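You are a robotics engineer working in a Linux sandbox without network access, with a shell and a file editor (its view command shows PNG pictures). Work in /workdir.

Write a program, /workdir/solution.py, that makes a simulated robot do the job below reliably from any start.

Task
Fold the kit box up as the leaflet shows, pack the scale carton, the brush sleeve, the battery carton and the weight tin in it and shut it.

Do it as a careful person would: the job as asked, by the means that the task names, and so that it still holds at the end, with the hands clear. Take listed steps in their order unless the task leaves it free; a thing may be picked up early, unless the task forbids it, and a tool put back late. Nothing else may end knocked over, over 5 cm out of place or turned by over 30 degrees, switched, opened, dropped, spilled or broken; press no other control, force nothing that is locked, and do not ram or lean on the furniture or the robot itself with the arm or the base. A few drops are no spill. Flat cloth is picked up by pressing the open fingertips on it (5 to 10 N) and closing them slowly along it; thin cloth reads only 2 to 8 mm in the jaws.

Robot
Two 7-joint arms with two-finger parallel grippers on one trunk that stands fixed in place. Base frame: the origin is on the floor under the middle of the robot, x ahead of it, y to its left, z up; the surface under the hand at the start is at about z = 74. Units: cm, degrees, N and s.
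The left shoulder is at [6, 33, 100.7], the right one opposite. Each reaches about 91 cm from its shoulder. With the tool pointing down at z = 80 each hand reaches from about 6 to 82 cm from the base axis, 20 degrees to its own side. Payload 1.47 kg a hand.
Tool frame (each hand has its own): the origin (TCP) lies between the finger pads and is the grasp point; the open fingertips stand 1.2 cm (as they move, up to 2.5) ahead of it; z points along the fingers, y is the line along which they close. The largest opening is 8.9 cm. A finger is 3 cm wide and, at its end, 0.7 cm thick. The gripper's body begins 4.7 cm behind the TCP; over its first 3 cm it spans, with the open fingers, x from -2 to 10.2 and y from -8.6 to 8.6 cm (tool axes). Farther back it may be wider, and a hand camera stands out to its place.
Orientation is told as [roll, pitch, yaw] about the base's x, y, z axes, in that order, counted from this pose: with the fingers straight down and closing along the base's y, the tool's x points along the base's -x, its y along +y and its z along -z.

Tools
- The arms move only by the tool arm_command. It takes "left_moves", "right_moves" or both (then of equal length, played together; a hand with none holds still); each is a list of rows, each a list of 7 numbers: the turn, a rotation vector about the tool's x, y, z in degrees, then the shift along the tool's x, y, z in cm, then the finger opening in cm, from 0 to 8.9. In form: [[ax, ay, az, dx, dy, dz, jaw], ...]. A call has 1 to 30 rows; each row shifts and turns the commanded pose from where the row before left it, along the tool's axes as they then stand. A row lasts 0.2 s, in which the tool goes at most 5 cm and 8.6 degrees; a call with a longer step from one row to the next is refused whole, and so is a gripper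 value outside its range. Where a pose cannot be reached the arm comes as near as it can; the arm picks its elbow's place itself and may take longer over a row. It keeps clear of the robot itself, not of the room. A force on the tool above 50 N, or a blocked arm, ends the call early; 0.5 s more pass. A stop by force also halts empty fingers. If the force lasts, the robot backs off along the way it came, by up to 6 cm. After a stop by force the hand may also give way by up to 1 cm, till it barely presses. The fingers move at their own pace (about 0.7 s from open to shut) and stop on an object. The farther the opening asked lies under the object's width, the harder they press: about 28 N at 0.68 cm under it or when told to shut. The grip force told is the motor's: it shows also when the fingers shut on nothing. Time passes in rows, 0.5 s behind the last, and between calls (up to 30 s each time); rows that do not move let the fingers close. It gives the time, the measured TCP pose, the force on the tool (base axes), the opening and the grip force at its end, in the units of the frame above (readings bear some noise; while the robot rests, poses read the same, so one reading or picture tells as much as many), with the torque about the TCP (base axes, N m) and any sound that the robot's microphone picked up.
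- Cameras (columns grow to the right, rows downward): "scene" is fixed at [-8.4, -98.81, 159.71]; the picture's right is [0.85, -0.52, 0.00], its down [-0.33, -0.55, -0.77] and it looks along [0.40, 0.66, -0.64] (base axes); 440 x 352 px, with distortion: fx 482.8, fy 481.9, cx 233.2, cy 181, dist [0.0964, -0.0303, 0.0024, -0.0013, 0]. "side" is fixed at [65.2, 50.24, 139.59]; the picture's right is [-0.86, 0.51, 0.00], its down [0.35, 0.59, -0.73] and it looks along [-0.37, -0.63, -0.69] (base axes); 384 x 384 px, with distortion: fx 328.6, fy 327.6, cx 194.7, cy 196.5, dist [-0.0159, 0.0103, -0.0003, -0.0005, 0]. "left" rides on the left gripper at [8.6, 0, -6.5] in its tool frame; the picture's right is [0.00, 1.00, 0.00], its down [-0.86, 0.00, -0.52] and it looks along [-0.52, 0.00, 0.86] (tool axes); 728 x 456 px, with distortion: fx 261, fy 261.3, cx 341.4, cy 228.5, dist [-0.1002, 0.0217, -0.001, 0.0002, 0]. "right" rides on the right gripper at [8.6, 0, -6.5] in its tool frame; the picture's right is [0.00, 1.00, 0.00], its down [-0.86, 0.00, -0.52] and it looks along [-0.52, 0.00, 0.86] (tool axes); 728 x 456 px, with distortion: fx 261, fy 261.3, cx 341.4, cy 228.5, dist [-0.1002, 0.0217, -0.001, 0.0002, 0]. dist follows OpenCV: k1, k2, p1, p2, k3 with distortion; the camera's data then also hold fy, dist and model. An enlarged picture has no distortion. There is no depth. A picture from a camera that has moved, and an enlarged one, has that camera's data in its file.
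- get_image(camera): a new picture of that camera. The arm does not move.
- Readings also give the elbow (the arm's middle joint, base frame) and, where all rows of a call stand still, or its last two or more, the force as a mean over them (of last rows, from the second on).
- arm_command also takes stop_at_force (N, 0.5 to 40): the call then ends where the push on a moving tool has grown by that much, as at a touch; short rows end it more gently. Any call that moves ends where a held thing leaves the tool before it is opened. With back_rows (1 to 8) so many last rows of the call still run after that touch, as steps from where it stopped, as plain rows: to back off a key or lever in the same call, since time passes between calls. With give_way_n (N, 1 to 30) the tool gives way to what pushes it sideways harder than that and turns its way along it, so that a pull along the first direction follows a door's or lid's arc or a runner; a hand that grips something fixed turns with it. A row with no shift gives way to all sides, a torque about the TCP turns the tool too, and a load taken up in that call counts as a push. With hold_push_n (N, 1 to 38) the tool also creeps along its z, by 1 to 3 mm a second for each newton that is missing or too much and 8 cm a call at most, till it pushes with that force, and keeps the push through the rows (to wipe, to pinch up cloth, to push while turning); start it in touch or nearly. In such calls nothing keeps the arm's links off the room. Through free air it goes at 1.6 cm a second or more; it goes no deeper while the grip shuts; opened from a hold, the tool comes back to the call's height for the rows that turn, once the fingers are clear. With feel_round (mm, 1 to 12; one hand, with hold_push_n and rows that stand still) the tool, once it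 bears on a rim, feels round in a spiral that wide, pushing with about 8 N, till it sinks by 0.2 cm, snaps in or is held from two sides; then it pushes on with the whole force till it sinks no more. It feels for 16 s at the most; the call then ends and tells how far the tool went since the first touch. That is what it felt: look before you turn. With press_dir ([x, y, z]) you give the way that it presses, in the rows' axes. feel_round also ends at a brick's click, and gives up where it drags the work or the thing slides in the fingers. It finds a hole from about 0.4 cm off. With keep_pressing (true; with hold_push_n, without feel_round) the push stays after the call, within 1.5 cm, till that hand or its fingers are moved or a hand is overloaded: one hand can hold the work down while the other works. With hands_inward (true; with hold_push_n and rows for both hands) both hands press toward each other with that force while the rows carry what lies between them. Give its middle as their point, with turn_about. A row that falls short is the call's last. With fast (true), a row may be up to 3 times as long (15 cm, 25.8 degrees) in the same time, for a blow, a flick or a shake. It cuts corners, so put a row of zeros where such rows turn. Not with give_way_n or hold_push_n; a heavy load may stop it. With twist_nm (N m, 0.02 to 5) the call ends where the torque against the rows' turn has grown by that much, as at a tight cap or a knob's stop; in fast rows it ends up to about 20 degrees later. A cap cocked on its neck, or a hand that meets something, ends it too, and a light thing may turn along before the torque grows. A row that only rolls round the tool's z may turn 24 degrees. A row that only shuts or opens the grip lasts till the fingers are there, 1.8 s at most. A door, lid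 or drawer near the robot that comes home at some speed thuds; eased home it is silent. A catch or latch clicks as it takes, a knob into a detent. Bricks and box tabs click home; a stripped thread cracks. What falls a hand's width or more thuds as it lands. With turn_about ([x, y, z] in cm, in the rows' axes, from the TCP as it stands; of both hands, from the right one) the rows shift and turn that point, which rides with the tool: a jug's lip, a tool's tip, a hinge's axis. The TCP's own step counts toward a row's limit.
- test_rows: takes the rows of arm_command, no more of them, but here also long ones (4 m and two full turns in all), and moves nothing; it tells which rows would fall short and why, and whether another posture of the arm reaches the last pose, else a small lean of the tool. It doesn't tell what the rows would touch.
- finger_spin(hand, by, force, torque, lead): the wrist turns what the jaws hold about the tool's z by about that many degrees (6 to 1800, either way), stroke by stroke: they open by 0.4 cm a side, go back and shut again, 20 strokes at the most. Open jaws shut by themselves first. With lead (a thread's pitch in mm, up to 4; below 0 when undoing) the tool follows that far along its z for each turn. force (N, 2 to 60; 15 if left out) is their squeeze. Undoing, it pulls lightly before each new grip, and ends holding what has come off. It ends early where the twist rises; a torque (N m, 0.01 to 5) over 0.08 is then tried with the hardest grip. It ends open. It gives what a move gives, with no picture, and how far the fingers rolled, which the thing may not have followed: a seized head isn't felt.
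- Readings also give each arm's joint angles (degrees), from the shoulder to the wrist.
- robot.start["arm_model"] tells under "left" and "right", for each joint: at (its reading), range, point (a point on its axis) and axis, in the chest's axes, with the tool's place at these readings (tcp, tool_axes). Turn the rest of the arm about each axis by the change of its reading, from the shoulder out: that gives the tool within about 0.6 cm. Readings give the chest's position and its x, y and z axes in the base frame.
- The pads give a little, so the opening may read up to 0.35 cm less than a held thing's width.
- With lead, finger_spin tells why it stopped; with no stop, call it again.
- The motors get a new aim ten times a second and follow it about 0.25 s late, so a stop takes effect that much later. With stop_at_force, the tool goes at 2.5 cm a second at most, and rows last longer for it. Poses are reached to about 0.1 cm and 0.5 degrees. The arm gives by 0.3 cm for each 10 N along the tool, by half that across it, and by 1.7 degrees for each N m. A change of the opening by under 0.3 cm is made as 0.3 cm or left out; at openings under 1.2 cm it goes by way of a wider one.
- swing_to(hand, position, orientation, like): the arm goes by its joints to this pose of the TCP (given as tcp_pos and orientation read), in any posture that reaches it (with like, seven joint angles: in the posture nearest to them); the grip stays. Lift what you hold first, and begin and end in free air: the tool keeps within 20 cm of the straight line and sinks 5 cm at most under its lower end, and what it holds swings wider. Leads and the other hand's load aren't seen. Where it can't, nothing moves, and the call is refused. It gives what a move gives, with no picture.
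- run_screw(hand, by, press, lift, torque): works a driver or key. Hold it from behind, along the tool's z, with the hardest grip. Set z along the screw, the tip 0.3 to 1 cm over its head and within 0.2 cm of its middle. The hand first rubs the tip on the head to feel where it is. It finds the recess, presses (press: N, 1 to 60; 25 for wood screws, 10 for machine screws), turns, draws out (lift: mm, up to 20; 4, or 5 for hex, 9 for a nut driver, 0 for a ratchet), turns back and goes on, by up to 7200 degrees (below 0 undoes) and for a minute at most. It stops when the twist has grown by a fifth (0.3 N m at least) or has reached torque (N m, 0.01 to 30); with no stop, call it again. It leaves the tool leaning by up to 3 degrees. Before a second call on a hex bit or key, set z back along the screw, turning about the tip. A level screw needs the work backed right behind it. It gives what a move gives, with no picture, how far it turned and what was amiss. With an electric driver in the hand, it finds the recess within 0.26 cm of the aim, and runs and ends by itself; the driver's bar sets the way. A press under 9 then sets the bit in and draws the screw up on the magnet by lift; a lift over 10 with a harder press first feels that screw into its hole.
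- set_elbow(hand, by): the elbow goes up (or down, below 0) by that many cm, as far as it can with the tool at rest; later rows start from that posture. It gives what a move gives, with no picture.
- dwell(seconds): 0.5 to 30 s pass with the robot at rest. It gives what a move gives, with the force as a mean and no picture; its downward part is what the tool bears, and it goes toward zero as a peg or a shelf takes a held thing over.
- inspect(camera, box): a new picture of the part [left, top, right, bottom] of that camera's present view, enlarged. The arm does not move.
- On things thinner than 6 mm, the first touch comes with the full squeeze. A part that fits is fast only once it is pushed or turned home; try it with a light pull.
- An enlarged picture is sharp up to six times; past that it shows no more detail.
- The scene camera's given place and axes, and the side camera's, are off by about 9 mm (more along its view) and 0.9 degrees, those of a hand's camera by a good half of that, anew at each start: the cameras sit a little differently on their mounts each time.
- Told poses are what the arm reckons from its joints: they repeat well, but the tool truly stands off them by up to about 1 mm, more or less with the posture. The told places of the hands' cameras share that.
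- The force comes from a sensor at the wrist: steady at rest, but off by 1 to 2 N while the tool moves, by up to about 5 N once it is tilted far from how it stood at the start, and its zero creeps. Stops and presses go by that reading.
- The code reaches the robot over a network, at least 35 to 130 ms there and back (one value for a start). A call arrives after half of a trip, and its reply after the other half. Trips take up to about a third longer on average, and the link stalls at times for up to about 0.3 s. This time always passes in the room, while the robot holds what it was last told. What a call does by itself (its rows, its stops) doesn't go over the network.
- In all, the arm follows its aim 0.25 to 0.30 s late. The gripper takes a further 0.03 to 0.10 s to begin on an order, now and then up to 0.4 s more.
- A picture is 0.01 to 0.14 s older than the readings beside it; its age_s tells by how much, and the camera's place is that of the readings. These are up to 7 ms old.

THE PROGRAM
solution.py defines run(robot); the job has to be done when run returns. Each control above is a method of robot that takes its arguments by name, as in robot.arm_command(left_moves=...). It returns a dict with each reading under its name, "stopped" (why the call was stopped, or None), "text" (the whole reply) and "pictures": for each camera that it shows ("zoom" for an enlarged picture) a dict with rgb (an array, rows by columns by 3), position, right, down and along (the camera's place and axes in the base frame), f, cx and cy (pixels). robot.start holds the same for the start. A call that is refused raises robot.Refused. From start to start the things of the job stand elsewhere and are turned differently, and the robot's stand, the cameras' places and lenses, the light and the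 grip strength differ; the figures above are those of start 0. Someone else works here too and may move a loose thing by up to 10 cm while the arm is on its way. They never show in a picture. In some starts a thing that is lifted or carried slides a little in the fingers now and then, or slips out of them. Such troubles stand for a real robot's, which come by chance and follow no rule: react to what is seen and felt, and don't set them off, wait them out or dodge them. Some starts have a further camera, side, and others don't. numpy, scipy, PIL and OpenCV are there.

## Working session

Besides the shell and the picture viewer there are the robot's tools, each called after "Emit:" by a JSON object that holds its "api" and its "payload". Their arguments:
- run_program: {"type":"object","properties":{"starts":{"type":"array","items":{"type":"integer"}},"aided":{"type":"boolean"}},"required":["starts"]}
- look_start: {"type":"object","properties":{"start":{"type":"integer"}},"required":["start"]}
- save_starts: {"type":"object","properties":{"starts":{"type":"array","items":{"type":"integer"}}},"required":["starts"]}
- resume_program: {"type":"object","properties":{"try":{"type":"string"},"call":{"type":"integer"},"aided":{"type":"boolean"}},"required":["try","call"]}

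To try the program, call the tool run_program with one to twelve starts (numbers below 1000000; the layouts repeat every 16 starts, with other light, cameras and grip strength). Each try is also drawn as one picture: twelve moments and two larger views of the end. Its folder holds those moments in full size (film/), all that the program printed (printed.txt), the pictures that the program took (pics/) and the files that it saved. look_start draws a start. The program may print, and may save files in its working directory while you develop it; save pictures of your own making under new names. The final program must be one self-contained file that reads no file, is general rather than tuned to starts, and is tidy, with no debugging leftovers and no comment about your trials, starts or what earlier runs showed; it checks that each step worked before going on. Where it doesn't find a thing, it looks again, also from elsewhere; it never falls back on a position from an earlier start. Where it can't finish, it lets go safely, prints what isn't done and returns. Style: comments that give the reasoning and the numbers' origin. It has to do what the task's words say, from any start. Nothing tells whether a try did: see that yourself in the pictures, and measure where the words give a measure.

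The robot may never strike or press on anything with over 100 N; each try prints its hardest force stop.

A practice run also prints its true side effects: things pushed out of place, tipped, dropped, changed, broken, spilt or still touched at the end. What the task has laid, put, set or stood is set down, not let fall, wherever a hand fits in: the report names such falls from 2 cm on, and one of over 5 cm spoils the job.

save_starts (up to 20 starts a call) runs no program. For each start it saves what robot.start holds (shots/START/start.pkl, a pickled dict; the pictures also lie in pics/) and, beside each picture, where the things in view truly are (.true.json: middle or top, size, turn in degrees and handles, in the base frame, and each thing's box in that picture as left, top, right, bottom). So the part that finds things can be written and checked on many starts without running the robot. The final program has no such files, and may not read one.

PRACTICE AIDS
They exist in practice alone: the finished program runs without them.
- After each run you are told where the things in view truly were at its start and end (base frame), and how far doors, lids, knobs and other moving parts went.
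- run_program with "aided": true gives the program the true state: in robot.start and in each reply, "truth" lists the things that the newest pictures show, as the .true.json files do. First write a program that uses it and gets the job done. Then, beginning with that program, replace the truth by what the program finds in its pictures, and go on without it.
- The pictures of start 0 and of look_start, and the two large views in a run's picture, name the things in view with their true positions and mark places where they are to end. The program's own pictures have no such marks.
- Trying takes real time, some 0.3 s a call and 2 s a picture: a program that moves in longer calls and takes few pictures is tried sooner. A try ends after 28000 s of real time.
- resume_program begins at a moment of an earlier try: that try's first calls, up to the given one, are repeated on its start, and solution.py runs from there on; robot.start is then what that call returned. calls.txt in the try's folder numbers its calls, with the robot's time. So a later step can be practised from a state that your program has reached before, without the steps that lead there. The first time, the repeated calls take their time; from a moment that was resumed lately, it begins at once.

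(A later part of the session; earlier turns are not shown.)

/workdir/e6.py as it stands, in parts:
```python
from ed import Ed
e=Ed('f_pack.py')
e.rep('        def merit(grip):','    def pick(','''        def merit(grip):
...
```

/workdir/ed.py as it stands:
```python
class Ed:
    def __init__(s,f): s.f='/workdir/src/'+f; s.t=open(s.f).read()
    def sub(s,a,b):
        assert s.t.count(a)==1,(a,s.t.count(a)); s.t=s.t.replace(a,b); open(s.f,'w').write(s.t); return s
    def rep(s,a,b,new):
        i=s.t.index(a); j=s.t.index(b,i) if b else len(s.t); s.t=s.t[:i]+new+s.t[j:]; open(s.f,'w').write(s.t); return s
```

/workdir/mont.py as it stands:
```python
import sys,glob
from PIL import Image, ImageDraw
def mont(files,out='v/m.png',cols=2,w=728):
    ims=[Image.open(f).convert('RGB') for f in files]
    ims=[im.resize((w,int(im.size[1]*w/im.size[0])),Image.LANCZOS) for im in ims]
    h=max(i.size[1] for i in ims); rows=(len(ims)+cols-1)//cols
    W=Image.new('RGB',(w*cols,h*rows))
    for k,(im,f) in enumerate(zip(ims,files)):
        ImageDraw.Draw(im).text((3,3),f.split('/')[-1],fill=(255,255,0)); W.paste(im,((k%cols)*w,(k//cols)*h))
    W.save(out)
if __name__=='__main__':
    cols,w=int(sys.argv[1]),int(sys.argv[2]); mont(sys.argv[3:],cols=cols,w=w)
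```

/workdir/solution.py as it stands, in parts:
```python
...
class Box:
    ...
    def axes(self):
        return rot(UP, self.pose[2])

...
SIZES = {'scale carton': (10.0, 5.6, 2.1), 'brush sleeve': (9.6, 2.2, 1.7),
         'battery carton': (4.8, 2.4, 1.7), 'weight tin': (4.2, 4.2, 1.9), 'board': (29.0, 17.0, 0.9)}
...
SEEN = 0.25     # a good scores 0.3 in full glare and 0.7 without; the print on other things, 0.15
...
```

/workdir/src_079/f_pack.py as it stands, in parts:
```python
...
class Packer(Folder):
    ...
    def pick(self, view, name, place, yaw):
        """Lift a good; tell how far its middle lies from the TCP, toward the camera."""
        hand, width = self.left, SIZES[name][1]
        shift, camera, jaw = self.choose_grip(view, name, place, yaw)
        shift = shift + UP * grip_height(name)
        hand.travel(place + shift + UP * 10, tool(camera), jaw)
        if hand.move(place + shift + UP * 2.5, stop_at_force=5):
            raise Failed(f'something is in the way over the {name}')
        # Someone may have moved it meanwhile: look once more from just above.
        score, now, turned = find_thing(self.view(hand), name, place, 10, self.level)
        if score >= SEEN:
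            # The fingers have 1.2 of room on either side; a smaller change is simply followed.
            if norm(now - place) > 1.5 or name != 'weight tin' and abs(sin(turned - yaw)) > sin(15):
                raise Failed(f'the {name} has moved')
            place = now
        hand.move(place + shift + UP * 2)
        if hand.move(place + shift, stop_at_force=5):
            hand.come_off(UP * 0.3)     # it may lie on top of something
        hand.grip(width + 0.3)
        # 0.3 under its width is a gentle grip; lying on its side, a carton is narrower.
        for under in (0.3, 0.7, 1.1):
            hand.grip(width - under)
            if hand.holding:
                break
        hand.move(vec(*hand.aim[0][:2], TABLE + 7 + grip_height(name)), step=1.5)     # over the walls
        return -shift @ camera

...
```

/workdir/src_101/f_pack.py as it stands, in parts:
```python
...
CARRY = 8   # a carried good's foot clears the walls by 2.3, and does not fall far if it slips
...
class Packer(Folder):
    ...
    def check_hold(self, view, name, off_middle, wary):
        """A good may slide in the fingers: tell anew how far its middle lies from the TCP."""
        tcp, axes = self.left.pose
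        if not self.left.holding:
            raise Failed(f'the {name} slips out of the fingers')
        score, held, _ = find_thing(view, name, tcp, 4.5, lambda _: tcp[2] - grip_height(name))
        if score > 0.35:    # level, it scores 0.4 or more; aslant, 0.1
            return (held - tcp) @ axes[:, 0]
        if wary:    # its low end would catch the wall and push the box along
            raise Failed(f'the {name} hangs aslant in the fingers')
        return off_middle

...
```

```bash
cd /workdir; python - <<'E'
from ed import Ed
Ed('f_pack.py').sub("""        if score > 0.35:    # level, it scores 0.4 or more; aslant, 0.1
            return (held - tcp) @ axes[:, 0]
        if wary:    # its low end would catch the wall and push the box along
""","""        if score >= SEEN:
            return (held - tcp) @ axes[:, 0]
        # The outline of a good that hangs aslant does not fit. A short one clears the walls all the
        # same, but the low end of a long one would catch there and push the box along.
        if wary and SIZES[name][0] > CARRY:
""")
E
cat src/*.py > solution.py; python -c "import solution"; diff final_101.py solution.py; cp solution.py final_102.py
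```

```text
1600c1600
<         if score > 0.35:    # level, it scores 0.4 or more; aslant, 0.1
---
>         if score >= SEEN:
1602c1602,1604
<         if wary:    # its low end would catch the wall and push the box along
---
>         # The outline of a good that hangs aslant does not fit. A short one clears the walls all the
>         # same, but the low end of a long one would catch there and push the box along.
>         if wary and SIZES[name][0] > CARRY:
```

Emit:
{"api": "run_program", "payload": {"starts": [401,402,403,404,408]}}

```text
start 401: the program ran to its end; ended at 1292 s after 641 calls; force stops 0; side effects: none; picture: runs/102_start401/film.png
truly, at the start (base frame, cm): kit box middle [48.1, -22.7, 74.1], turned 176.0 degrees; scale carton middle [57.7, 12.7, 75.9], turned -89.0 degrees; kit box inside top [48.1, -22.8, 74.3], turned 176.0 degrees; brush sleeve middle [49.7, 12.6, 75.7], turned -89.0 degrees; battery carton middle [43.7, 13.6, 75.7], turned -89.0 degrees; weight tin middle [37.2, 11.5, 75.8], turned -89.0 degrees; goods board middle [47.7, 12.6, 74.4], turned -89.0 degrees; kit box right side middle [35.8, -21.9, 74.1], turned to 0.0 degrees (shut 90.0, open 0.0); kit box right back ear middle [35.2, -32.1, 74.1], turned to 0.0 degrees (shut 90.0, open 0.0); kit box back wall middle [47.5, -33.0, 74.1], turned to -0.0 degrees (shut 90.0, open 0.0); kit box right front ear middle [36.5, -11.7, 74.1], turned to -0.0 degrees (shut 90.0, open 0.0); kit box front wall middle [48.8, -12.4, 74.1], turned to -0.0 degrees (shut 90.0, open 0.0); kit box wall top middle [48.9, -9.4, 74.1], turned to -0.0 degrees (shut 90.0, open 0.0); kit box right lid wing middle [35.6, -42.4, 74.1], turned to 0.0 degrees (shut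 90.0, open 0.0); kit box inner wall middle [49.1, -6.5, 74.1], turned to 0.0 degrees (shut 90.0, open 0.0); kit box lid middle [46.9, -42.8, 74.1], turned to 0.0 degrees (shut 90.0, open 0.0)
truly, at the end (base frame, cm): kit box middle [44.4, -7.1, 74.1], turned 179.0 degrees; scale carton middle [40.4, -7.2, 75.3], turned -91.0 degrees; kit box inside top [44.4, -7.3, 74.3], turned 179.0 degrees; brush sleeve middle [46.2, -7.5, 75.1], turned -90.0 degrees; battery carton middle [50.2, -10.3, 75.1], turned 180.0 degrees; weight tin middle [50.2, -5.3, 75.2], turned -179.0 degrees; kit box right back ear middle [37.6, -14.4, 76.8], turned to 89.5 degrees (shut 90.0, open 0.0); kit box back wall middle [44.3, -14.9, 76.8], turned to 87.6 degrees (shut 90.0, open 0.0); kit box lid middle [44.4, -7.8, 79.5], turned to 92.0 degrees (shut 90.0, open 0.0); kit box left back ear middle [51.1, -14.5, 76.8], turned to 89.5 degrees (shut 90.0, open 0.0); kit box right lid wing middle [35.2, -7.4, 77.5], turned to 90.7 degrees (shut 90.0, open 0.0); goods board middle [47.7, 12.6, 74.4], turned -89.0 degrees; kit box right side middle [34.7, -7.0, 76.8], turned to 89.5 degrees (shut 90.0, open 0.0); kit box left lid wing middle [53.6, -7.6, 77.5], turned to 90.6 degrees (shut 90.0, open 0.0); kit box wall top middle [44.5, 0.2, 79.4], turned to 91.0 degrees (shut 90.0, open 0.0); kit box left side middle [54.1, -7.2, 76.8], turned to 89.4 degrees (shut 90.0, open 0.0)
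truly, parts that move: kit box right side turns from 90 (shut) to 0 (open) degrees: 0 at the start, 0 to 144.5 on the way, 89.5 at the end; kit box right back ear turns from 90 (shut) to 0 (open) degrees: 0 at the start, -23.1 to 146.3 on the way, 89.5 at the end; kit box back wall turns from 90 (shut) to 0 (open) degrees: -0 at the start, -0.3 to 90.2 on the way, 87.6 at the end; kit box right front ear turns from 90 (shut) to 0 (open) degrees: -0 at the start, -23.1 to 141 on the way, 89.6 at the end; kit box front wall turns from 90 (shut) to 0 (open) degrees: -0 at the start, -0 to 90.6 on the way, 89.5 at the end; kit box wall top turns from 90 (shut) to 0 (open) degrees: -0 at the start, -0 to 92.7 on the way, 91 at the end; kit box right lid wing turns from 90 (shut) to 0 (open) degrees: 0 at the start, 0 to 151.9 on the way, 90.7 at the end; kit box inner wall turns from 90 (shut) to 0 (open) degrees: 0 at the start, -2.4 to 123.1 on the way, 88.2 at the end
The box is folded, packed and shut.

start 402: the program ran to its end; ended at 1210 s after 619 calls; force stops 0; side effects: none; picture: runs/102_start402/film.png
truly, at the start (base frame, cm): kit box middle [47.2, -19.6, 74.1], turned -177.0 degrees; scale carton middle [63.4, 15.7, 75.9], turned -93.0 degrees; kit box inside top [47.3, -19.8, 74.3], turned -177.0 degrees; brush sleeve middle [55.4, 16.1, 75.7], turned -93.0 degrees; battery carton middle [49.5, 17.3, 75.7], turned -93.0 degrees; weight tin middle [42.9, 15.7, 75.8], turned -93.0 degrees; kit box front wall middle [46.7, -9.3, 74.1], turned to -0.0 degrees (shut 90.0, open 0.0); kit box right side middle [34.9, -20.3, 74.1], turned to 0.0 degrees (shut 90.0, open 0.0); kit box wall top middle [46.5, -6.3, 74.1], turned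 to -0.0 degrees (shut 90.0, open 0.0); kit box right front ear middle [34.4, -10.0, 74.1], turned to -0.0 degrees (shut 90.0, open 0.0); kit box inner wall middle [46.3, -3.4, 74.1], turned to -0.0 degrees (shut 90.0, open 0.0); kit box back wall middle [47.8, -29.9, 74.1], turned to -0.0 degrees (shut 90.0, open 0.0); kit box right back ear middle [35.5, -30.5, 74.1], turned to 0.0 degrees (shut 90.0, open 0.0); kit box left side middle [59.5, -18.9, 74.1], turned to 0.0 degrees (shut 90.0, open 0.0); kit box left front ear middle [59.0, -8.7, 74.1], turned to -0.0 degrees (shut 90.0, open 0.0); goods board middle [53.4, 16.1, 74.4], turned -93.0 degrees
truly, at the end (base frame, cm): kit box middle [47.0, -3.9, 74.1], turned -179.0 degrees; scale carton middle [43.2, -4.2, 75.3], turned -89.0 degrees; kit box inside top [47.0, -4.0, 74.3], turned -179.0 degrees; brush sleeve middle [48.9, -4.1, 75.1], turned -89.0 degrees; battery carton middle [52.7, -7.0, 75.1], turned -180.0 degrees; weight tin middle [52.8, -1.9, 75.2], turned 178.0 degrees; kit box right back ear middle [40.3, -11.3, 76.8], turned to 89.5 degrees (shut 90.0, open 0.0); kit box back wall middle [47.1, -11.6, 76.8], turned to 87.6 degrees (shut 90.0, open 0.0); goods board middle [53.4, 16.1, 74.4], turned -93.0 degrees; kit box lid middle [47.0, -4.6, 79.5], turned to 92.2 degrees (shut 90.0, open 0.0); kit box right lid wing middle [37.8, -4.4, 77.5], turned to 91.3 degrees (shut 90.0, open 0.0); kit box left back ear middle [53.8, -11.1, 76.8], turned to 89.5 degrees (shut 90.0, open 0.0); kit box wall top middle [46.9, 3.5, 79.5], turned to 90.3 degrees (shut 90.0, open 0.0); kit box right side middle [37.3, -4.0, 76.8], turned to 89.4 degrees (shut 90.0, open 0.0); kit box right front ear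 middle [40.1, 3.4, 76.8], turned to 89.6 degrees (shut 90.0, open 0.0); kit box front wall middle [46.9, 3.8, 76.8], turned to 89.5 degrees (shut 90.0, open 0.0)
truly, parts that move: kit box front wall turns from 90 (shut) to 0 (open) degrees: -0 at the start, -0 to 90.5 on the way, 89.5 at the end; kit box right side turns from 90 (shut) to 0 (open) degrees: 0 at the start, 0 to 144.5 on the way, 89.4 at the end; kit box wall top turns from 90 (shut) to 0 (open) degrees: -0 at the start, -0 to 91.9 on the way, 90.3 at the end; kit box right front ear turns from 90 (shut) to 0 (open) degrees: -0 at the start, -23 to 141.2 on the way, 89.6 at the end; kit box inner wall turns from 90 (shut) to 0 (open) degrees: -0 at the start, -2.7 to 122.1 on the way, 89 at the end; kit box back wall turns from 90 (shut) to 0 (open) degrees: -0 at the start, -0.2 to 89.9 on the way, 87.6 at the end; kit box right back ear turns from 90 (shut) to 0 (open) degrees: 0 at the start, -23 to 147.2 on the way, 89.5 at the end; kit box left side turns from 90 (shut) to 0 (open) degrees: 0 at the start, 0 to 141 on the way, 89.4 at the end
The box is folded, packed and shut.

start 403: the program ran to its end; ended at 1378 s after 702 calls; force stops 0; side effects: none; picture: runs/102_start403/film.png
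truly, at the start (base frame, cm): kit box middle [45.6, -14.4, 74.1], turned 151.0 degrees; scale carton middle [43.8, 17.3, 75.9], turned 85.0 degrees; kit box inside top [45.6, -14.5, 74.3], turned 151.0 degrees; brush sleeve middle [51.8, 16.6, 75.7], turned 85.0 degrees; battery carton middle [57.7, 15.1, 75.7], turned 85.0 degrees; weight tin middle [64.3, 16.5, 75.8], turned 85.0 degrees; goods board middle [53.8, 16.4, 74.4], turned 85.0 degrees; kit box right side middle [34.9, -8.4, 74.1], turned to -0.0 degrees (shut 90.0, open 0.0); kit box right back ear middle [29.9, -17.3, 74.1], turned to 0.0 degrees (shut 90.0, open 0.0); kit box back wall middle [40.6, -23.4, 74.1], turned to -0.0 degrees (shut 90.0, open 0.0); kit box right front ear middle [39.9, 0.6, 74.1], turned to -0.0 degrees (shut 90.0, open 0.0); kit box front wall middle [50.7, -5.4, 74.1], turned to -0.0 degrees (shut 90.0, open 0.0); kit box wall top middle [52.1, -2.8, 74.1], turned to -0.0 degrees (shut 90.0, open 0.0); kit box right lid wing middle [25.9, -26.7, 74.1], turned to 0.0 degrees (shut 90.0, open 0.0); kit box inner wall middle [53.6, -0.2, 74.1], turned to -0.0 degrees (shut 90.0, open 0.0); kit box lid middle [35.8, -31.9, 74.1], turned to -0.0 degrees (shut 90.0, open 0.0)
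truly, at the end (base frame, cm): kit box middle [50.4, -4.1, 74.1], turned 177.0 degrees; scale carton middle [46.5, -4.2, 75.3], turned -93.0 degrees; kit box inside top [50.4, -4.2, 74.3], turned 177.0 degrees; brush sleeve middle [52.3, -4.5, 75.1], turned 87.0 degrees; battery carton middle [56.0, -7.6, 75.1], turned -3.0 degrees; weight tin middle [56.3, -2.5, 75.2], turned -8.0 degrees; kit box right back ear middle [43.3, -11.1, 76.8], turned to 89.5 degrees (shut 90.0, open 0.0); kit box back wall middle [50.0, -11.8, 76.8], turned to 87.5 degrees (shut 90.0, open 0.0); goods board middle [53.8, 16.4, 74.4], turned 85.0 degrees; kit box right lid wing middle [41.2, -4.0, 77.5], turned to 91.0 degrees (shut 90.0, open 0.0); kit box lid middle [50.4, -4.8, 79.6], turned to 91.5 degrees (shut 90.0, open 0.0); kit box right side middle [40.7, -3.6, 76.8], turned to 89.5 degrees (shut 90.0, open 0.0); kit box left back ear middle [56.8, -11.7, 76.8], turned to 89.5 degrees (shut 90.0, open 0.0); kit box right front ear middle [44.0, 3.6, 76.8], turned to 89.6 degrees (shut 90.0, open 0.0); kit box wall top middle [50.8, 3.3, 79.4], turned to 91.2 degrees (shut 90.0, open 0.0); kit box front wall middle [50.8, 3.6, 76.8], turned to 89.5 degrees (shut 90.0, open 0.0)
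truly, parts that move: kit box right side turns from 90 (shut) to 0 (open) degrees: -0 at the start, -0 to 144.5 on the way, 89.5 at the end; kit box right back ear turns from 90 (shut) to 0 (open) degrees: 0 at the start, -23.1 to 145.7 on the way, 89.5 at the end; kit box back wall turns from 90 (shut) to 0 (open) degrees: -0 at the start, -0.1 to 90.3 on the way, 87.5 at the end; kit box right front ear turns from 90 (shut) to 0 (open) degrees: -0 at the start, -23.1 to 139.1 on the way, 89.6 at the end; kit box front wall turns from 90 (shut) to 0 (open) degrees: -0 at the start, -0 to 90.5 on the way, 89.5 at the end; kit box wall top turns from 90 (shut) to 0 (open) degrees: -0 at the start, -0 to 92.9 on the way, 91.2 at the end; kit box right lid wing turns from 90 (shut) to 0 (open) degrees: 0 at the start, 0 to 152.4 on the way, 91 at the end; kit box inner wall turns from 90 (shut) to 0 (open) degrees: -0 at the start, -3 to 122.6 on the way, 88 at the end
Trying again: the scale carton slips out of the fingers
The box is folded, packed and shut.

start 404: the program ran to its end; ended at 1241 s after 629 calls; force stops 0; side effects: none; picture: runs/102_start404/film.png
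truly, at the start (base frame, cm): kit box middle [46.3, -10.5, 74.1], turned 176.0 degrees; scale carton middle [60.2, 17.2, 75.9], turned -97.0 degrees; kit box inside top [46.3, -10.6, 74.3], turned 176.0 degrees; brush sleeve middle [52.2, 18.2, 75.7], turned -97.0 degrees; battery carton middle [46.4, 19.9, 75.7], turned -97.0 degrees; weight tin middle [39.7, 18.7, 75.8], turned -97.0 degrees; kit box front wall middle [47.0, -0.2, 74.1], turned to -0.0 degrees (shut 90.0, open 0.0); kit box wall top middle [47.2, 2.8, 74.1], turned to -0.0 degrees (shut 90.0, open 0.0); kit box right side middle [34.0, -9.6, 74.1], turned to 0.0 degrees (shut 90.0, open 0.0); kit box back wall middle [45.6, -20.8, 74.1], turned to -0.0 degrees (shut 90.0, open 0.0); kit box inner wall middle [47.4, 5.8, 74.1], turned to -0.0 degrees (shut 90.0, open 0.0); kit box left side middle [58.6, -11.3, 74.1], turned to 0.0 degrees (shut 90.0, open 0.0); kit box right front ear middle [34.7, 0.6, 74.1], turned to -0.0 degrees (shut 90.0, open 0.0); kit box left front ear middle [59.3, -1.0, 74.1], turned to -0.0 degrees (shut 90.0, open 0.0); kit box right back ear middle [33.4, -19.9, 74.1], turned to 0.0 degrees (shut 90.0, open 0.0); kit box left back ear middle [57.9, -21.5, 74.1], turned to 0.0 degrees (shut 90.0, open 0.0)
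truly, at the end (base frame, cm): kit box middle [45.0, -1.8, 74.1], turned 179.0 degrees; kit box inside top [45.0, -2.0, 74.3], turned 179.0 degrees; brush sleeve middle [47.0, -2.1, 75.1], turned -90.0 degrees; kit box right back ear middle [38.1, -9.0, 76.8], turned to 89.5 degrees (shut 90.0, open 0.0); goods board middle [50.2, 18.4, 74.4], turned -97.0 degrees; kit box back wall middle [44.8, -9.6, 76.8], turned to 87.6 degrees (shut 90.0, open 0.0); kit box wall top middle [45.1, 5.5, 79.4], turned to 90.9 degrees (shut 90.0, open 0.0); kit box right front ear middle [38.4, 5.6, 76.8], turned to 89.6 degrees (shut 90.0, open 0.0); kit box left back ear middle [51.6, -9.3, 76.8], turned to 89.5 degrees (shut 90.0, open 0.0); kit box front wall middle [45.1, 5.9, 76.8], turned to 89.5 degrees (shut 90.0, open 0.0); kit box lid flap middle [45.1, 4.7, 77.3], turned to 87.5 degrees (shut 90.0, open 0.0); kit box lid middle [45.0, -2.5, 79.5], turned to 92.2 degrees (shut 90.0, open 0.0); kit box inner wall middle [45.1, 5.1, 76.8], turned to 88.3 degrees (shut 90.0, open 0.0); kit box right lid wing middle [35.8, -2.0, 77.5], turned to 90.5 degrees (shut 90.0, open 0.0); kit box right side middle [35.3, -1.6, 76.8], turned to 89.5 degrees (shut 90.0, open 0.0); kit box left front ear middle [51.9, 5.4, 76.8], turned to 89.6 degrees (shut 90.0, open 0.0)
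truly, parts that move: kit box front wall turns from 90 (shut) to 0 (open) degrees: -0 at the start, -0 to 90.5 on the way, 89.5 at the end; kit box wall top turns from 90 (shut) to 0 (open) degrees: -0 at the start, -0 to 92.6 on the way, 90.9 at the end; kit box right side turns from 90 (shut) to 0 (open) degrees: 0 at the start, 0 to 145.6 on the way, 89.5 at the end; kit box back wall turns from 90 (shut) to 0 (open) degrees: -0 at the start, -0.1 to 89.9 on the way, 87.6 at the end; kit box inner wall turns from 90 (shut) to 0 (open) degrees: -0 at the start, -1.5 to 122.3 on the way, 88.3 at the end; kit box left side turns from 90 (shut) to 0 (open) degrees: 0 at the start, 0 to 141.3 on the way, 89.4 at the end; kit box right front ear turns from 90 (shut) to 0 (open) degrees: -0 at the start, -26.1 to 139.9 on the way, 89.6 at the end; kit box left front ear turns from 90 (shut) to 0 (open) degrees: -0 at the start, -13.8 to 138.7 on the way, 89.6 at the end
Trying again: the robot refuses a call: it found no way there; nothing moved
The box is folded, packed and shut.

start 408: the program ran to its end; ended at 1244 s after 621 calls; force stops 0; side effects: none; picture: runs/102_start408/film.png
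truly, at the start (base frame, cm): kit box middle [43.6, -17.0, 74.2], turned -175.0 degrees; scale carton middle [50.5, 17.6, 75.9], turned -88.0 degrees; kit box inside top [43.6, -17.2, 74.3], turned -175.0 degrees; brush sleeve middle [42.5, 17.3, 75.7], turned -88.0 degrees; battery carton middle [36.5, 18.0, 75.7], turned -88.0 degrees; weight tin middle [30.0, 15.8, 75.8], turned -88.0 degrees; goods board middle [40.5, 17.2, 74.4], turned -88.0 degrees; kit box inner wall middle [42.2, -0.8, 74.1], turned to 0.0 degrees (shut 90.0, open 0.0); kit box back wall middle [44.5, -27.3, 74.2], turned to 0.0 degrees (shut 90.0, open 0.0); kit box right side middle [31.3, -18.1, 74.2], turned to -0.0 degrees (shut 90.0, open 0.0); kit box front wall middle [42.7, -6.7, 74.1], turned to -0.0 degrees (shut 90.0, open 0.0); kit box right back ear middle [32.3, -28.3, 74.1], turned to 0.0 degrees (shut 90.0, open 0.0); kit box wall top middle [42.4, -3.7, 74.1], turned to 0.0 degrees (shut 90.0, open 0.0); kit box left side middle [55.9, -15.9, 74.2], turned to -0.0 degrees (shut 90.0, open 0.0); kit box left back ear middle [56.8, -26.1, 74.1], turned to 0.0 degrees (shut 90.0, open 0.0); kit box right front ear middle [30.4, -7.9, 74.2], turned to -0.0 degrees (shut 90.0, open 0.0)
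truly, at the end (base frame, cm): kit box middle [40.6, -3.1, 74.1], turned -178.0 degrees; scale carton middle [37.0, -3.5, 75.3], turned -88.0 degrees; kit box inside top [40.6, -3.2, 74.3], turned -178.0 degrees; brush sleeve middle [42.7, -3.2, 75.1], turned -88.0 degrees; battery carton middle [46.3, -6.3, 75.1], turned -179.0 degrees; weight tin middle [46.4, -1.1, 75.2], turned -176.0 degrees; goods board middle [40.5, 17.2, 74.4], turned -88.0 degrees; kit box back wall middle [40.8, -10.8, 76.8], turned to 87.6 degrees (shut 90.0, open 0.0); kit box right back ear middle [34.1, -10.6, 76.8], turned to 89.5 degrees (shut 90.0, open 0.0); kit box left back ear middle [47.6, -10.2, 76.8], turned to 89.5 degrees (shut 90.0, open 0.0); kit box wall top middle [40.4, 4.3, 79.4], turned to 91.2 degrees (shut 90.0, open 0.0); kit box lid middle [40.6, -3.8, 79.4], turned to 92.4 degrees (shut 90.0, open 0.0); kit box front wall middle [40.4, 4.6, 76.8], turned to 89.5 degrees (shut 90.0, open 0.0); kit box inner wall middle [40.4, 3.9, 76.8], turned to 88.1 degrees (shut 90.0, open 0.0); kit box lid flap middle [40.4, 3.5, 77.2], turned to 87.3 degrees (shut 90.0, open 0.0); kit box right lid wing middle [31.5, -3.7, 77.4], turned to 91.5 degrees (shut 90.0, open 0.0)
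truly, parts that move: kit box inner wall turns from 90 (shut) to 0 (open) degrees: 0 at the start, -2.1 to 122.5 on the way, 88.1 at the end; kit box back wall turns from 90 (shut) to 0 (open) degrees: 0 at the start, -0.6 to 89.9 on the way, 87.6 at the end; kit box right side turns from 90 (shut) to 0 (open) degrees: -0 at the start, -0 to 145.4 on the way, 89.5 at the end; kit box front wall turns from 90 (shut) to 0 (open) degrees: -0 at the start, -0 to 90.6 on the way, 89.5 at the end; kit box right back ear turns from 90 (shut) to 0 (open) degrees: 0 at the start, -25.5 to 144.7 on the way, 89.5 at the end; kit box wall top turns from 90 (shut) to 0 (open) degrees: 0 at the start, 0 to 92.8 on the way, 91.2 at the end; kit box left side turns from 90 (shut) to 0 (open) degrees: -0 at the start, -0 to 139.7 on the way, 89.5 at the end; kit box left back ear turns from 90 (shut) to 0 (open) degrees: 0 at the start, -10.5 to 146.3 on the way, 89.5 at the end
The box is folded, packed and shut.
```

```bash
cd /workdir; R=runs/102_start404; ls $R/pics | grep left.png | tail -4; ls $R/film; S=runs/102_start403; ls $S/pics | grep left.png | tail -50 | tr '\n' ' '; grep -n -i "swing\|refus" $R/calls.txt; python mont.py 2 728 $R/pics/$(ls $R/pics | grep left.png | tail -2 | head -1) $R/pics/$(ls $R/pics | grep left.png | tail -1)
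```

```text
634_left.png
642_left.png
645_left.png
679_left.png
00_0s.png
01_42s.png
02_85s.png
03_128s.png
04_196s.png
05_278s.png
06_436s.png
07_612s.png
08_808s.png
09_950s.png
10_1114s.png
11_1241s.png
099_left.png 246_left.png 258_left.png 261_left.png 272_left.png 275_left.png 288_left.png 301_left.png 319_left.png 355_left.png 368_left.png 504_left.png 542_left.png 547_left.png 551_left.png 558_left.png 562_left.png 567_left.png 570_left.png 573_left.png 576_left.png 594_left.png 599_left.png 602_left.png 605_left.png 608_left.png 612_left.png 618_left.png 621_left.png 630_left.png 633_left.png 638_left.png 642_left.png 648_left.png 651_left.png 659_left.png 662_left.png 668_left.png 672_left.png 678_left.png 681_left.png 689_left.png 692_left.png 697_left.png 701_left.png 708_left.png 711_left.png 719_left.png 722_left.png 756_left.png 2:2 5.4 s swing_to
4:4 10.3 s swing_to
204:204 431.9 s swing_to
236:236 496.9 s swing_to
237:237 499.6 s swing_to
264:264 566.0 s swing_to
265:265 569.2 s swing_to
291:291 608.8 s swing_to
475:475 984.8 s swing_to
504:504 1029.1 s swing_to
533:533 1072.0 s swing_to
562:562 1116.9 s swing_to
```

View /workdir/v/m.png

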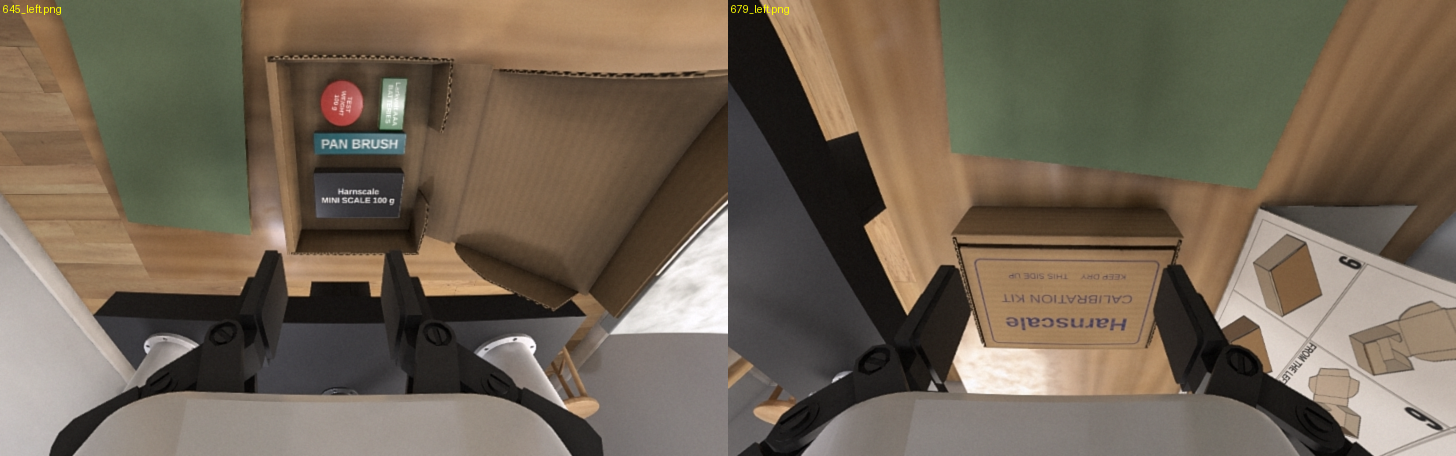

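```bash
cd /workdir; S=runs/102_start403/pics; python mont.py 3 600 $S/551_left.png $S/558_left.png $S/562_left.png $S/567_left.png $S/599_left.png $S/722_left.png; sed -n 195,240p runs/102_start404/calls.txt | tr '\n' ';'; echo; sed -n 260,296p runs/102_start404/calls.txt | tr '\n' ';'; echo; ls runs/102_start404/pics | grep png | sed -n 20,60p | tr '\n' ' '; echo; grep -n swing runs/102_start408/calls.txt | tr '\n' ';'
```

```text
195 400.8 s arm_command;196 405.2 s arm_command;197 412.2 s arm_command;198 420.8 s dwell;199 423.0 s arm_command;200 424.1 s arm_command;201 425.5 s arm_command;202 426.3 s arm_command;203 428.7 s arm_command;204 431.9 s swing_to;205 435.7 s arm_command;206 437.4 s arm_command;207 437.4 s get_image;208 442.5 s arm_command;209 443.3 s arm_command;210 443.4 s get_image;211 446.2 s arm_command;212 447.0 s arm_command;213 448.1 s arm_command;214 449.5 s arm_command;215 452.7 s arm_command;216 456.9 s arm_command;217 459.8 s arm_command;218 461.0 s arm_command;219 461.8 s arm_command;220 463.2 s arm_command;221 464.1 s arm_command;222 464.1 s get_image;223 467.0 s arm_command;224 467.8 s arm_command;225 468.8 s arm_command;226 470.2 s arm_command;227 472.7 s arm_command;228 479.3 s arm_command;229 485.9 s arm_command;230 488.5 s arm_command;231 489.4 s arm_command;232 490.6 s arm_command;233 491.4 s arm_command;234 491.5 s get_image;235 494.5 s arm_command;236 496.9 s swing_to;237 499.6 s swing_to;238 500.8 s arm_command;239 502.2 s arm_command;240 504.1 s arm_command;
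260 560.5 s arm_command;261 561.5 s arm_command;262 562.8 s arm_command;263 564.4 s arm_command;264 566.0 s swing_to;265 569.2 s swing_to;266 570.8 s arm_command;267 573.2 s arm_command;268 574.6 s arm_command;269 576.0 s arm_command;270 577.5 s arm_command;271 578.9 s arm_command;272 580.3 s arm_command;273 581.7 s arm_command;274 583.1 s arm_command;275 584.0 s arm_command;276 585.0 s arm_command;277 588.5 s arm_command;278 589.4 s arm_command;279 590.9 s arm_command;280 594.0 s arm_command;281 595.2 s arm_command;282 596.4 s arm_command;283 597.9 s arm_command;284 598.7 s arm_command;285 600.1 s arm_command;286 601.0 s arm_command;287 601.8 s arm_command;288 603.6 s arm_command;289 604.5 s arm_command;290 605.9 s arm_command;291 608.8 s swing_to;292 612.5 s arm_command;293 613.3 s arm_command;294 613.4 s get_image;295 618.2 s arm_command;296 619.0 s arm_command;
107_right.png 121_right.png 125_right.png 139_right.png 153_right.png 167_right.png 170_right.png 182_right.png 185_right.png 197_right.png 206_right.png 214_left.png 226_left.png 229_left.png 245_left.png 248_left.png 261_left.png 274_left.png 292_left.png 339_left.png 351_left.png 360_right.png 372_right.png 385_right.png 398_right.png 401_right.png 413_right.png 426_right.png 439_right.png 442_right.png 454_right.png 467_right.png 479_right.png 488_left.png 496_right.png 518_right.png 526_left.png 531_left.png 535_left.png 542_left.png 545_left.png 
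2:2 4.8 s swing_to;4:4 10.1 s swing_to;181:181 377.4 s swing_to;236:236 506.5 s swing_to;237:237 508.4 s swing_to;264:264 573.8 s swing_to;265:265 576.3 s swing_to;284:284 607.4 s swing_to;468:468 985.1 s swing_to;497:497 1028.2 s swing_to;526:526 1072.2 s swing_to;555:555 1117.3 s swing_to;
```

View /workdir/v/m.png

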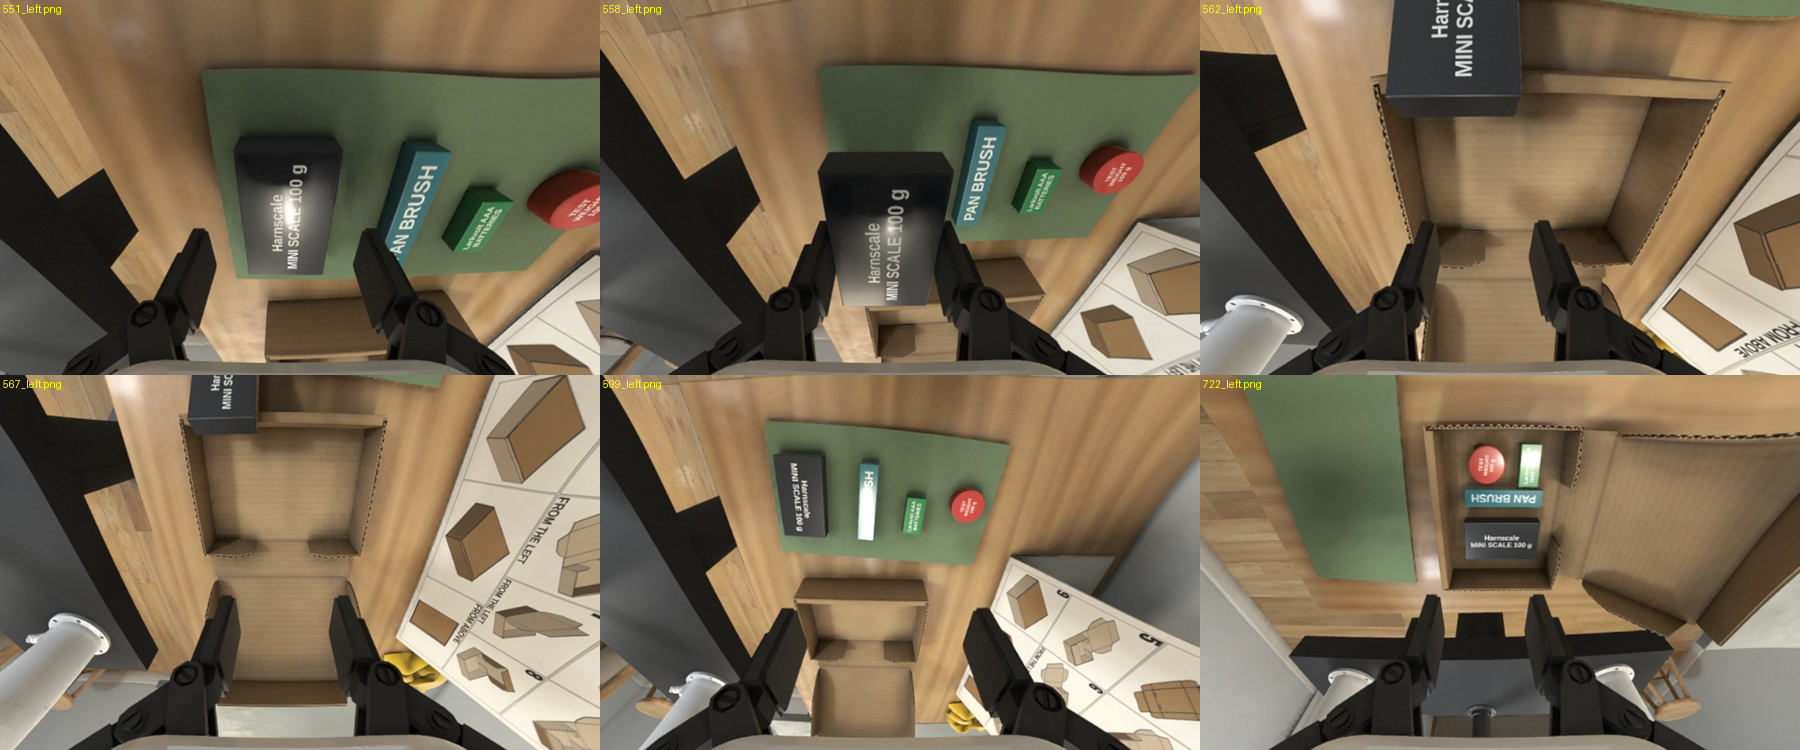

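```bash
cd /workdir; for r in 404 408; do echo $r; awk '{c=substr($4,1,1); if($4=="get_image")c="I"; if($4=="swing_to")c="S"; if($4=="dwell")c="D"; if($4=="arm_command")c="."; printf "%s", c; if(NR%100==0)printf "\n"}' runs/102_start$r/calls.txt; echo; done; paste <(grep get_image runs/102_start404/calls.txt | cut -d' ' -f1) <(ls runs/102_start404/pics | grep png | grep -v '^000') | tr '\n\t' '; '
```

```text
404
.S.S..I..I..I..I....I..I..I..I..I....I........I....I.......I..I...........I...........I.....D.....I.
.I...........I...........I.....D.....I..I....D....I..I....D....I.......I.......I....D....I..I....D..
...S..I..I...........I...........I.SS.....D.D.....I.......D....SS.........................S..I.....D
.....I.......I...........I...........I.....D.....I..I...........I...........I.....D.....I..I........
...I...........I.....D.....I.......I.......I......D........D....I.......I.S..I...I.....I..I.......I.
.I.S..I...I.....I..I.......I..I.S..I...I.....I..I.......I..I.S..I...I.....I..I.......I..I.......I...
............D........I......
408
.S.S..I..I..I..I....I..I..I..I..I....I........I....I.......I..I...........I...........I.....D.....I.
.I...........I...........I.....D.....I..I....D....I..I....D....I.......I........S..I....D....I..I...
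.D....I..I...........I...........I.SS.....D.D.....I.......D....SS..................S..I.....D.....I.
......I...........I...........I.....D.....I..I...........I...........I.....D.....I..I...........I...
........I.....D.....I.......I.......I......D........D....I.......I.S..I...I.....I..I.......I..I.S..I
...I.....I..I.......I..I.S..I...I.....I..I.......I..I.S..I...I.....I..I.......I..I.......I..........
.....D........I......
7 009_right.png;10 012_right.png;13 016_right.png;16 020_right.png;21 026_left.png;24 029_left.png;27 033_left.png;30 036_left.png;33 040_left.png;38 046_right.png;47 057_right.png;52 063_left.png;60 074_right.png;63 077_right.png;75 092_right.png;87 107_right.png;99 121_right.png;102 125_right.png;114 139_right.png;126 153_right.png;138 167_right.png;141 170_right.png;151 182_right.png;154 185_right.png;164 197_right.png;172 206_right.png;180 214_left.png;190 226_left.png;193 229_left.png;207 245_left.png;210 248_left.png;222 261_left.png;234 274_left.png;251 292_left.png;294 339_left.png;306 351_left.png;314 360_right.png;326 372_right.png;338 385_right.png;350 398_right.png;353 401_right.png;365 413_right.png;377 426_right.png;389 439_right.png;392 442_right.png;404 454_right.png;416 467_right.png;428 479_right.png;436 488_left.png;444 496_right.png;465 518_right.png;473 526_left.png;478 531_left.png;482 535_left.png;488 542_left.png;491 545_left.png;499 553_left.png;502 556_left.png;507 561_left.png;511 565_left.png;517 571_left.png;520 574_left.png;528 583_left.png;531 586_left.png;536 591_left.png;540 595_left.png;546 601_left.png;549 604_left.png;557 612_left.png;560 615_left.png;565 621_left.png;569 625_left.png;575 631_left.png;578 634_left.png;586 642_left.png;589 645_left.png;597 654_right.png;622 679_left.png;
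```

```bash
cd /workdir; cat exp/p6.py; cat mk2.sh; cat dev.py; grep -n -i "in the way\|does not get\|drop" runs/100_start359/log.txt | head -60
```

```text
def run(robot):
    job = Packer(robot); left, right = job.left, job.right
    left.mount, right.mount = vec(*[0.17, -0.004, -0.342, -0.296, 0.314, -0.164]), vec(*[-0.14, -0.243, -0.264, 0.594, 0.03, -0.341])
    left.cast += vec(*[0.019, 0.0, 0.012]); job.leaflet = [67.5, 0.06]; job.board = [vec(*[44.551, 13.097, 74.0]), 0.8]
    job.box = box = Box([45.412, -7.138, 0.2]); box.angles.update({k: 90 for k in CREASES}); box.angles.update({'back wall': 32, 'lid': 2, 'flap': 71})  # True
    place, yaw = vec(*[54.756, 13.24, 74.9]), 91.0
    left.jaw = 5.3
    rng = np.random.default_rng(SEED)
    def fit_fallen2(views, name, near, f=fit_fallen):
        r = f(views, name, near); t = TRUTH.get(name, {})
        say('  FALLEN', name, r1(r[0]), r1(r[1:]), 'true', t.get('centre'), t.get('yaw'), t.get('tilt')); return r
    globals()['fit_fallen'] = fit_fallen2
    real = job.set_down; drops = [0]
    def drop(name):
        # let go in mid-carry, on the real path, near the front wall
        goal, way = PLACES[name]
        p0, r0 = left.aim; p1, r1_, _ = box.put(goal + UP * (grip_height(name) + CARRY - CARD), tool(way))
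        if box.local(p0)[1] < 12: p0, r0 = box.put(vec(rng.uniform(-8, 8), 20, CARRY + grip_height(name)), tool(V))[:2]; left.travel(p0, r0)
        turn = Rotation.from_matrix(r0.T @ r1_).as_rotvec(); n = int(np.ceil(max(norm(p1 - p0) / 3.5, np.degrees(norm(turn)) / 7.9)))
        v = rng.uniform(7, 17)
        path = [(p0 + (p1 - p0) * t, r0 @ Rotation.from_rotvec(turn * t).as_matrix()) for t in np.arange(1, n + 1) / n]
        left.follow([(p, r, SIZES[name][1] + 0.6 if box.local(p)[1] < v else None) for p, r in path]); job.link.dwell(1)
        say('  DROP', name, r1((v,)))
        raise Failed('dropped')
    def set_down(name, off, wary):
        if drops[0]:
            job.check_hold(job.view(left), name, off, wary)
            drops[0] -= 1; drop(name)
        real(name, off, wary)
    job.set_down = set_down
    try: drop('scale carton')
    except Failed: left.withdraw()
    for name, n in zip(PLACES, (1, 2, 2, 2)):
        for again in range(2):
            drops[0] = n
            try: job.pack(name); say('  PACKED', name)
            except Failed as e: print('GAVE UP', e)
    job.stand_clear(); print('done')
SEED = 1
#!/bin/sh
cd /workdir; cat src/*.py dev.py "$@" > solution.py; python3 -m py_compile solution.py


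# ---- development hooks
import pickle, sys, os
from PIL import Image
TRUTH = {}
NAMES = {'near side': 'right side', 'far side': 'left side', 'near wing': 'right lid wing', 'far wing': 'left lid wing', 'flap': 'lid flap',
         'near front ear': 'right front ear', 'far front ear': 'left front ear', 'near back ear': 'right back ear', 'far back ear': 'left back ear'}
def true_pose():
    t = TRUTH['kit box']; pose = vec(*t['centre'][:2], (t['yaw'] + 360) % 360 - 180)
    return pose
def true_angles():
    return {n: TRUTH['kit box ' + NAMES.get(n, n)]['now'] for n in CREASES if 'kit box ' + NAMES.get(n, n) in TRUTH}
LOG = open('log.txt', 'w'); COUNT = [0, 0]; TOLD = {}; JOB = []
def say(*a): print(*a, file=LOG, flush=True)
def record(job, hand, p, tag):
    COUNT[1] += 1; box = getattr(job, 'box', None)
    pickle.dump(dict(p, tag=tag, hand=hand.name, truth=dict(TRUTH), call=COUNT[0], mount=hand.mount, state=box and (box.pose.copy(), dict(box.angles)), jaws=(job.left.jaw, job.right.jaw),
                     read={k: v for k, v in job.link.reading.items() if k.startswith(('left_', 'right_'))}), open(f'p{COUNT[0]:04d}.pkl', 'wb'))
_call = Link.call
def call(self, control, **kw):
    r = _call(self, control, **kw); COUNT[0] += 1
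    for t in r.get('truth') or []: TRUTH[t['name']] = t
    f = sys._getframe(1); names = []
    while f:
        if isinstance(f.f_locals.get('self'), Eyes):
            if not JOB: JOB.append(f.f_locals['self'])
            names.append(f'{f.f_code.co_name}:{f.f_lineno}')
        f = f.f_back
    box = getattr(JOB[0], 'box', None) if JOB else None
    out = f"{COUNT[0]} t{self.reading['time']:.0f} {names[0] if names else ''} {control if control != 'arm_command' else ''}"
    for h in (self.left, self.right):
        if h.name + '_moves' in kw or control == 'dwell' and norm(h.force) > 2:
            p, F = (box.local(h.pose[0]), h.force @ box.axes) if box else (h.pose[0], h.force)
            out += f" {h.name[0].upper()}({p[0]:.1f} {p[1]:.1f} {p[2]:.1f}) F({F[0]:.0f} {F[1]:.0f} {F[2]:.0f}) w{h.width}"
            out += ' J[' + ' '.join(f'{a:.0f}' for a in self.reading[h.name + '_joint angles']) + ']'
    if 'kit box' in TRUTH:
        now = {''.join(w[0] for w in n.split()) if ' ' in n else n: round(a) for n, a in true_angles().items()}
        now = {**{(n.replace('near ', 'n').replace('far ', 'f').replace('front ear', 'fe').replace('back ear', 'be').replace('front wall', 'fw').replace('wall top', 'wt').replace('inner wall', 'iw').replace('back wall', 'bw')): round(a) for n, a in true_angles().items()}}
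        now['box'] = ','.join(f'{x:g}' for x in true_pose()) + (f"/{TRUTH['kit box']['tilt']}" if TRUTH['kit box']['tilt'] else '')
        for n in PLACES:
            if n in TRUTH: now[n.split()[0]] = ','.join(f'{x:g}' for x in (*TRUTH[n]['centre'], TRUTH[n]['yaw'], TRUTH[n]['tilt']))
        out += ''.join(f' {k}={v}' for k, v in now.items() if TOLD.get(k, 0) != v); TOLD.update(now)
    if r.get('stopped'): out += ' STOP ' + r['stopped'][:90].replace('stopped in ', '').replace('the force on the tool changed by as much as was asked', 'touch').split(';')[0]
    if r.get('heard'): out += f" HEARD {r['heard']}"
    for k in r:
        if 'out of reach' in k: out += f' SHORT {r[k]}'
    say(out)
    return r
Link.call = call

_view = Eyes.view
def view(self, hand):
    w = _view(self, hand); record(self, hand, w.picture, sys._getframe(1).f_code.co_name + ' ' + sys._getframe(2).f_code.co_name); return w
Eyes.view = view
def r1(x): return ','.join(f'{a:.1f}' for a in x)
_track = Eyes.track
def track(self, w):
    before = self.box.pose.copy(); ok = _track(self, w); b = Box(self.box.pose); b.angles = self.box.angles
    say(f'  see {COUNT[0]} {fit_pose(b, w, 0.1):.2f} ' + (f'err {r1(self.box.pose - true_pose())}' if 'kit box' in TRUTH else f'at {r1(self.box.pose)}') + ('' if ok else ' LOST') + (' JUMP' if norm((self.box.pose - before)[:2]) > 1.5 else '')); return ok
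Eyes.track = track
_fit_angle = fit_angle
def fit_angle(box, w, name, *a):
    s = _fit_angle(box, w, name, *a); say(f'  angle {name} {box.angles[name]:.0f} ({s:.1f}) true {true_angles().get(name)}'); return s
_find_thing = find_thing
def find_thing(w, name, *a):
    s, p, yaw = _find_thing(w, name, *a); t = TRUTH.get(name.replace('board', 'goods board'))
    if sys._getframe(1).f_code.co_name != 'choose_grip': say(f'  thing {name} {s:.2f} ' + (f"err {r1((p - t['centre'])[:2])} {(yaw - t['yaw'] + 45) % 90 - 45:.0f}" if t else f'at {r1(p)} {yaw:.0f}'))
    return s, p, yaw
_lid_gap = lid_gap
def lid_gap(box, w):
    g = _lid_gap(box, w); say(f"  gap {g}"); return g
_survey = Eyes.survey
def survey(self):
    _survey(self); say('  survey', r1(self.box.pose), 'leaflet', self.leaflet, 'mounts', r1(self.left.mount), r1(self.right.mount))
Eyes.survey = survey
_print = print
def print(*a, **k):
    _print(*a, **k)
    if 'file' not in k: _print('  PRINT', *a, file=LOG, flush=True)
3:  DROP scale carton 12.1
32:  DROP scale carton 16.5
33:  PRINT Trying again: dropped
111:  DROP scale carton 16.5
112:  PRINT Trying again: dropped
269:  DROP brush sleeve 10.1
270:  PRINT Trying again: dropped
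309:  DROP brush sleeve 11.2
310:  PRINT Trying again: dropped
384:  DROP brush sleeve 11.1
385:  PRINT Trying again: dropped
424:  DROP brush sleeve 12.5
425:  PRINT Trying again: dropped
537:  DROP battery carton 7.3
538:  PRINT Trying again: dropped
577:  DROP battery carton 14.5
578:  PRINT Trying again: dropped
718:  DROP battery carton 10.3
719:  PRINT Trying again: dropped
740:  PRINT Trying again: something is in the way over the battery carton
777:  DROP battery carton 10.0
778:  PRINT Trying again: dropped
799:  PRINT Trying again: something is in the way over the battery carton
820:  PRINT Trying again: something is in the way over the battery carton
841:  PRINT Trying again: something is in the way over the battery carton
873:  PRINT Trying again: something is in the way over the battery carton
905:  PRINT Trying again: something is in the way over the battery carton
937:  PRINT Trying again: something is in the way over the battery carton
969:  PRINT Trying again: something is in the way over the battery carton
1001:  PRINT Trying again: something is in the way over the battery carton
1004:  PRINT GAVE UP the battery carton does not get into the box
1031:  DROP weight tin 11.5
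1032:  PRINT Trying again: dropped
1111:  DROP weight tin 8.3
1112:  PRINT Trying again: dropped
1226:  DROP weight tin 9.0
1227:  PRINT Trying again: dropped
1290:  DROP weight tin 14.5
1291:  PRINT Trying again: dropped
1320:  PRINT Trying again: something is in the way beside the weight tin
1349:  PRINT Trying again: something is in the way beside the weight tin
1378:  PRINT Trying again: something is in the way beside the weight tin
```

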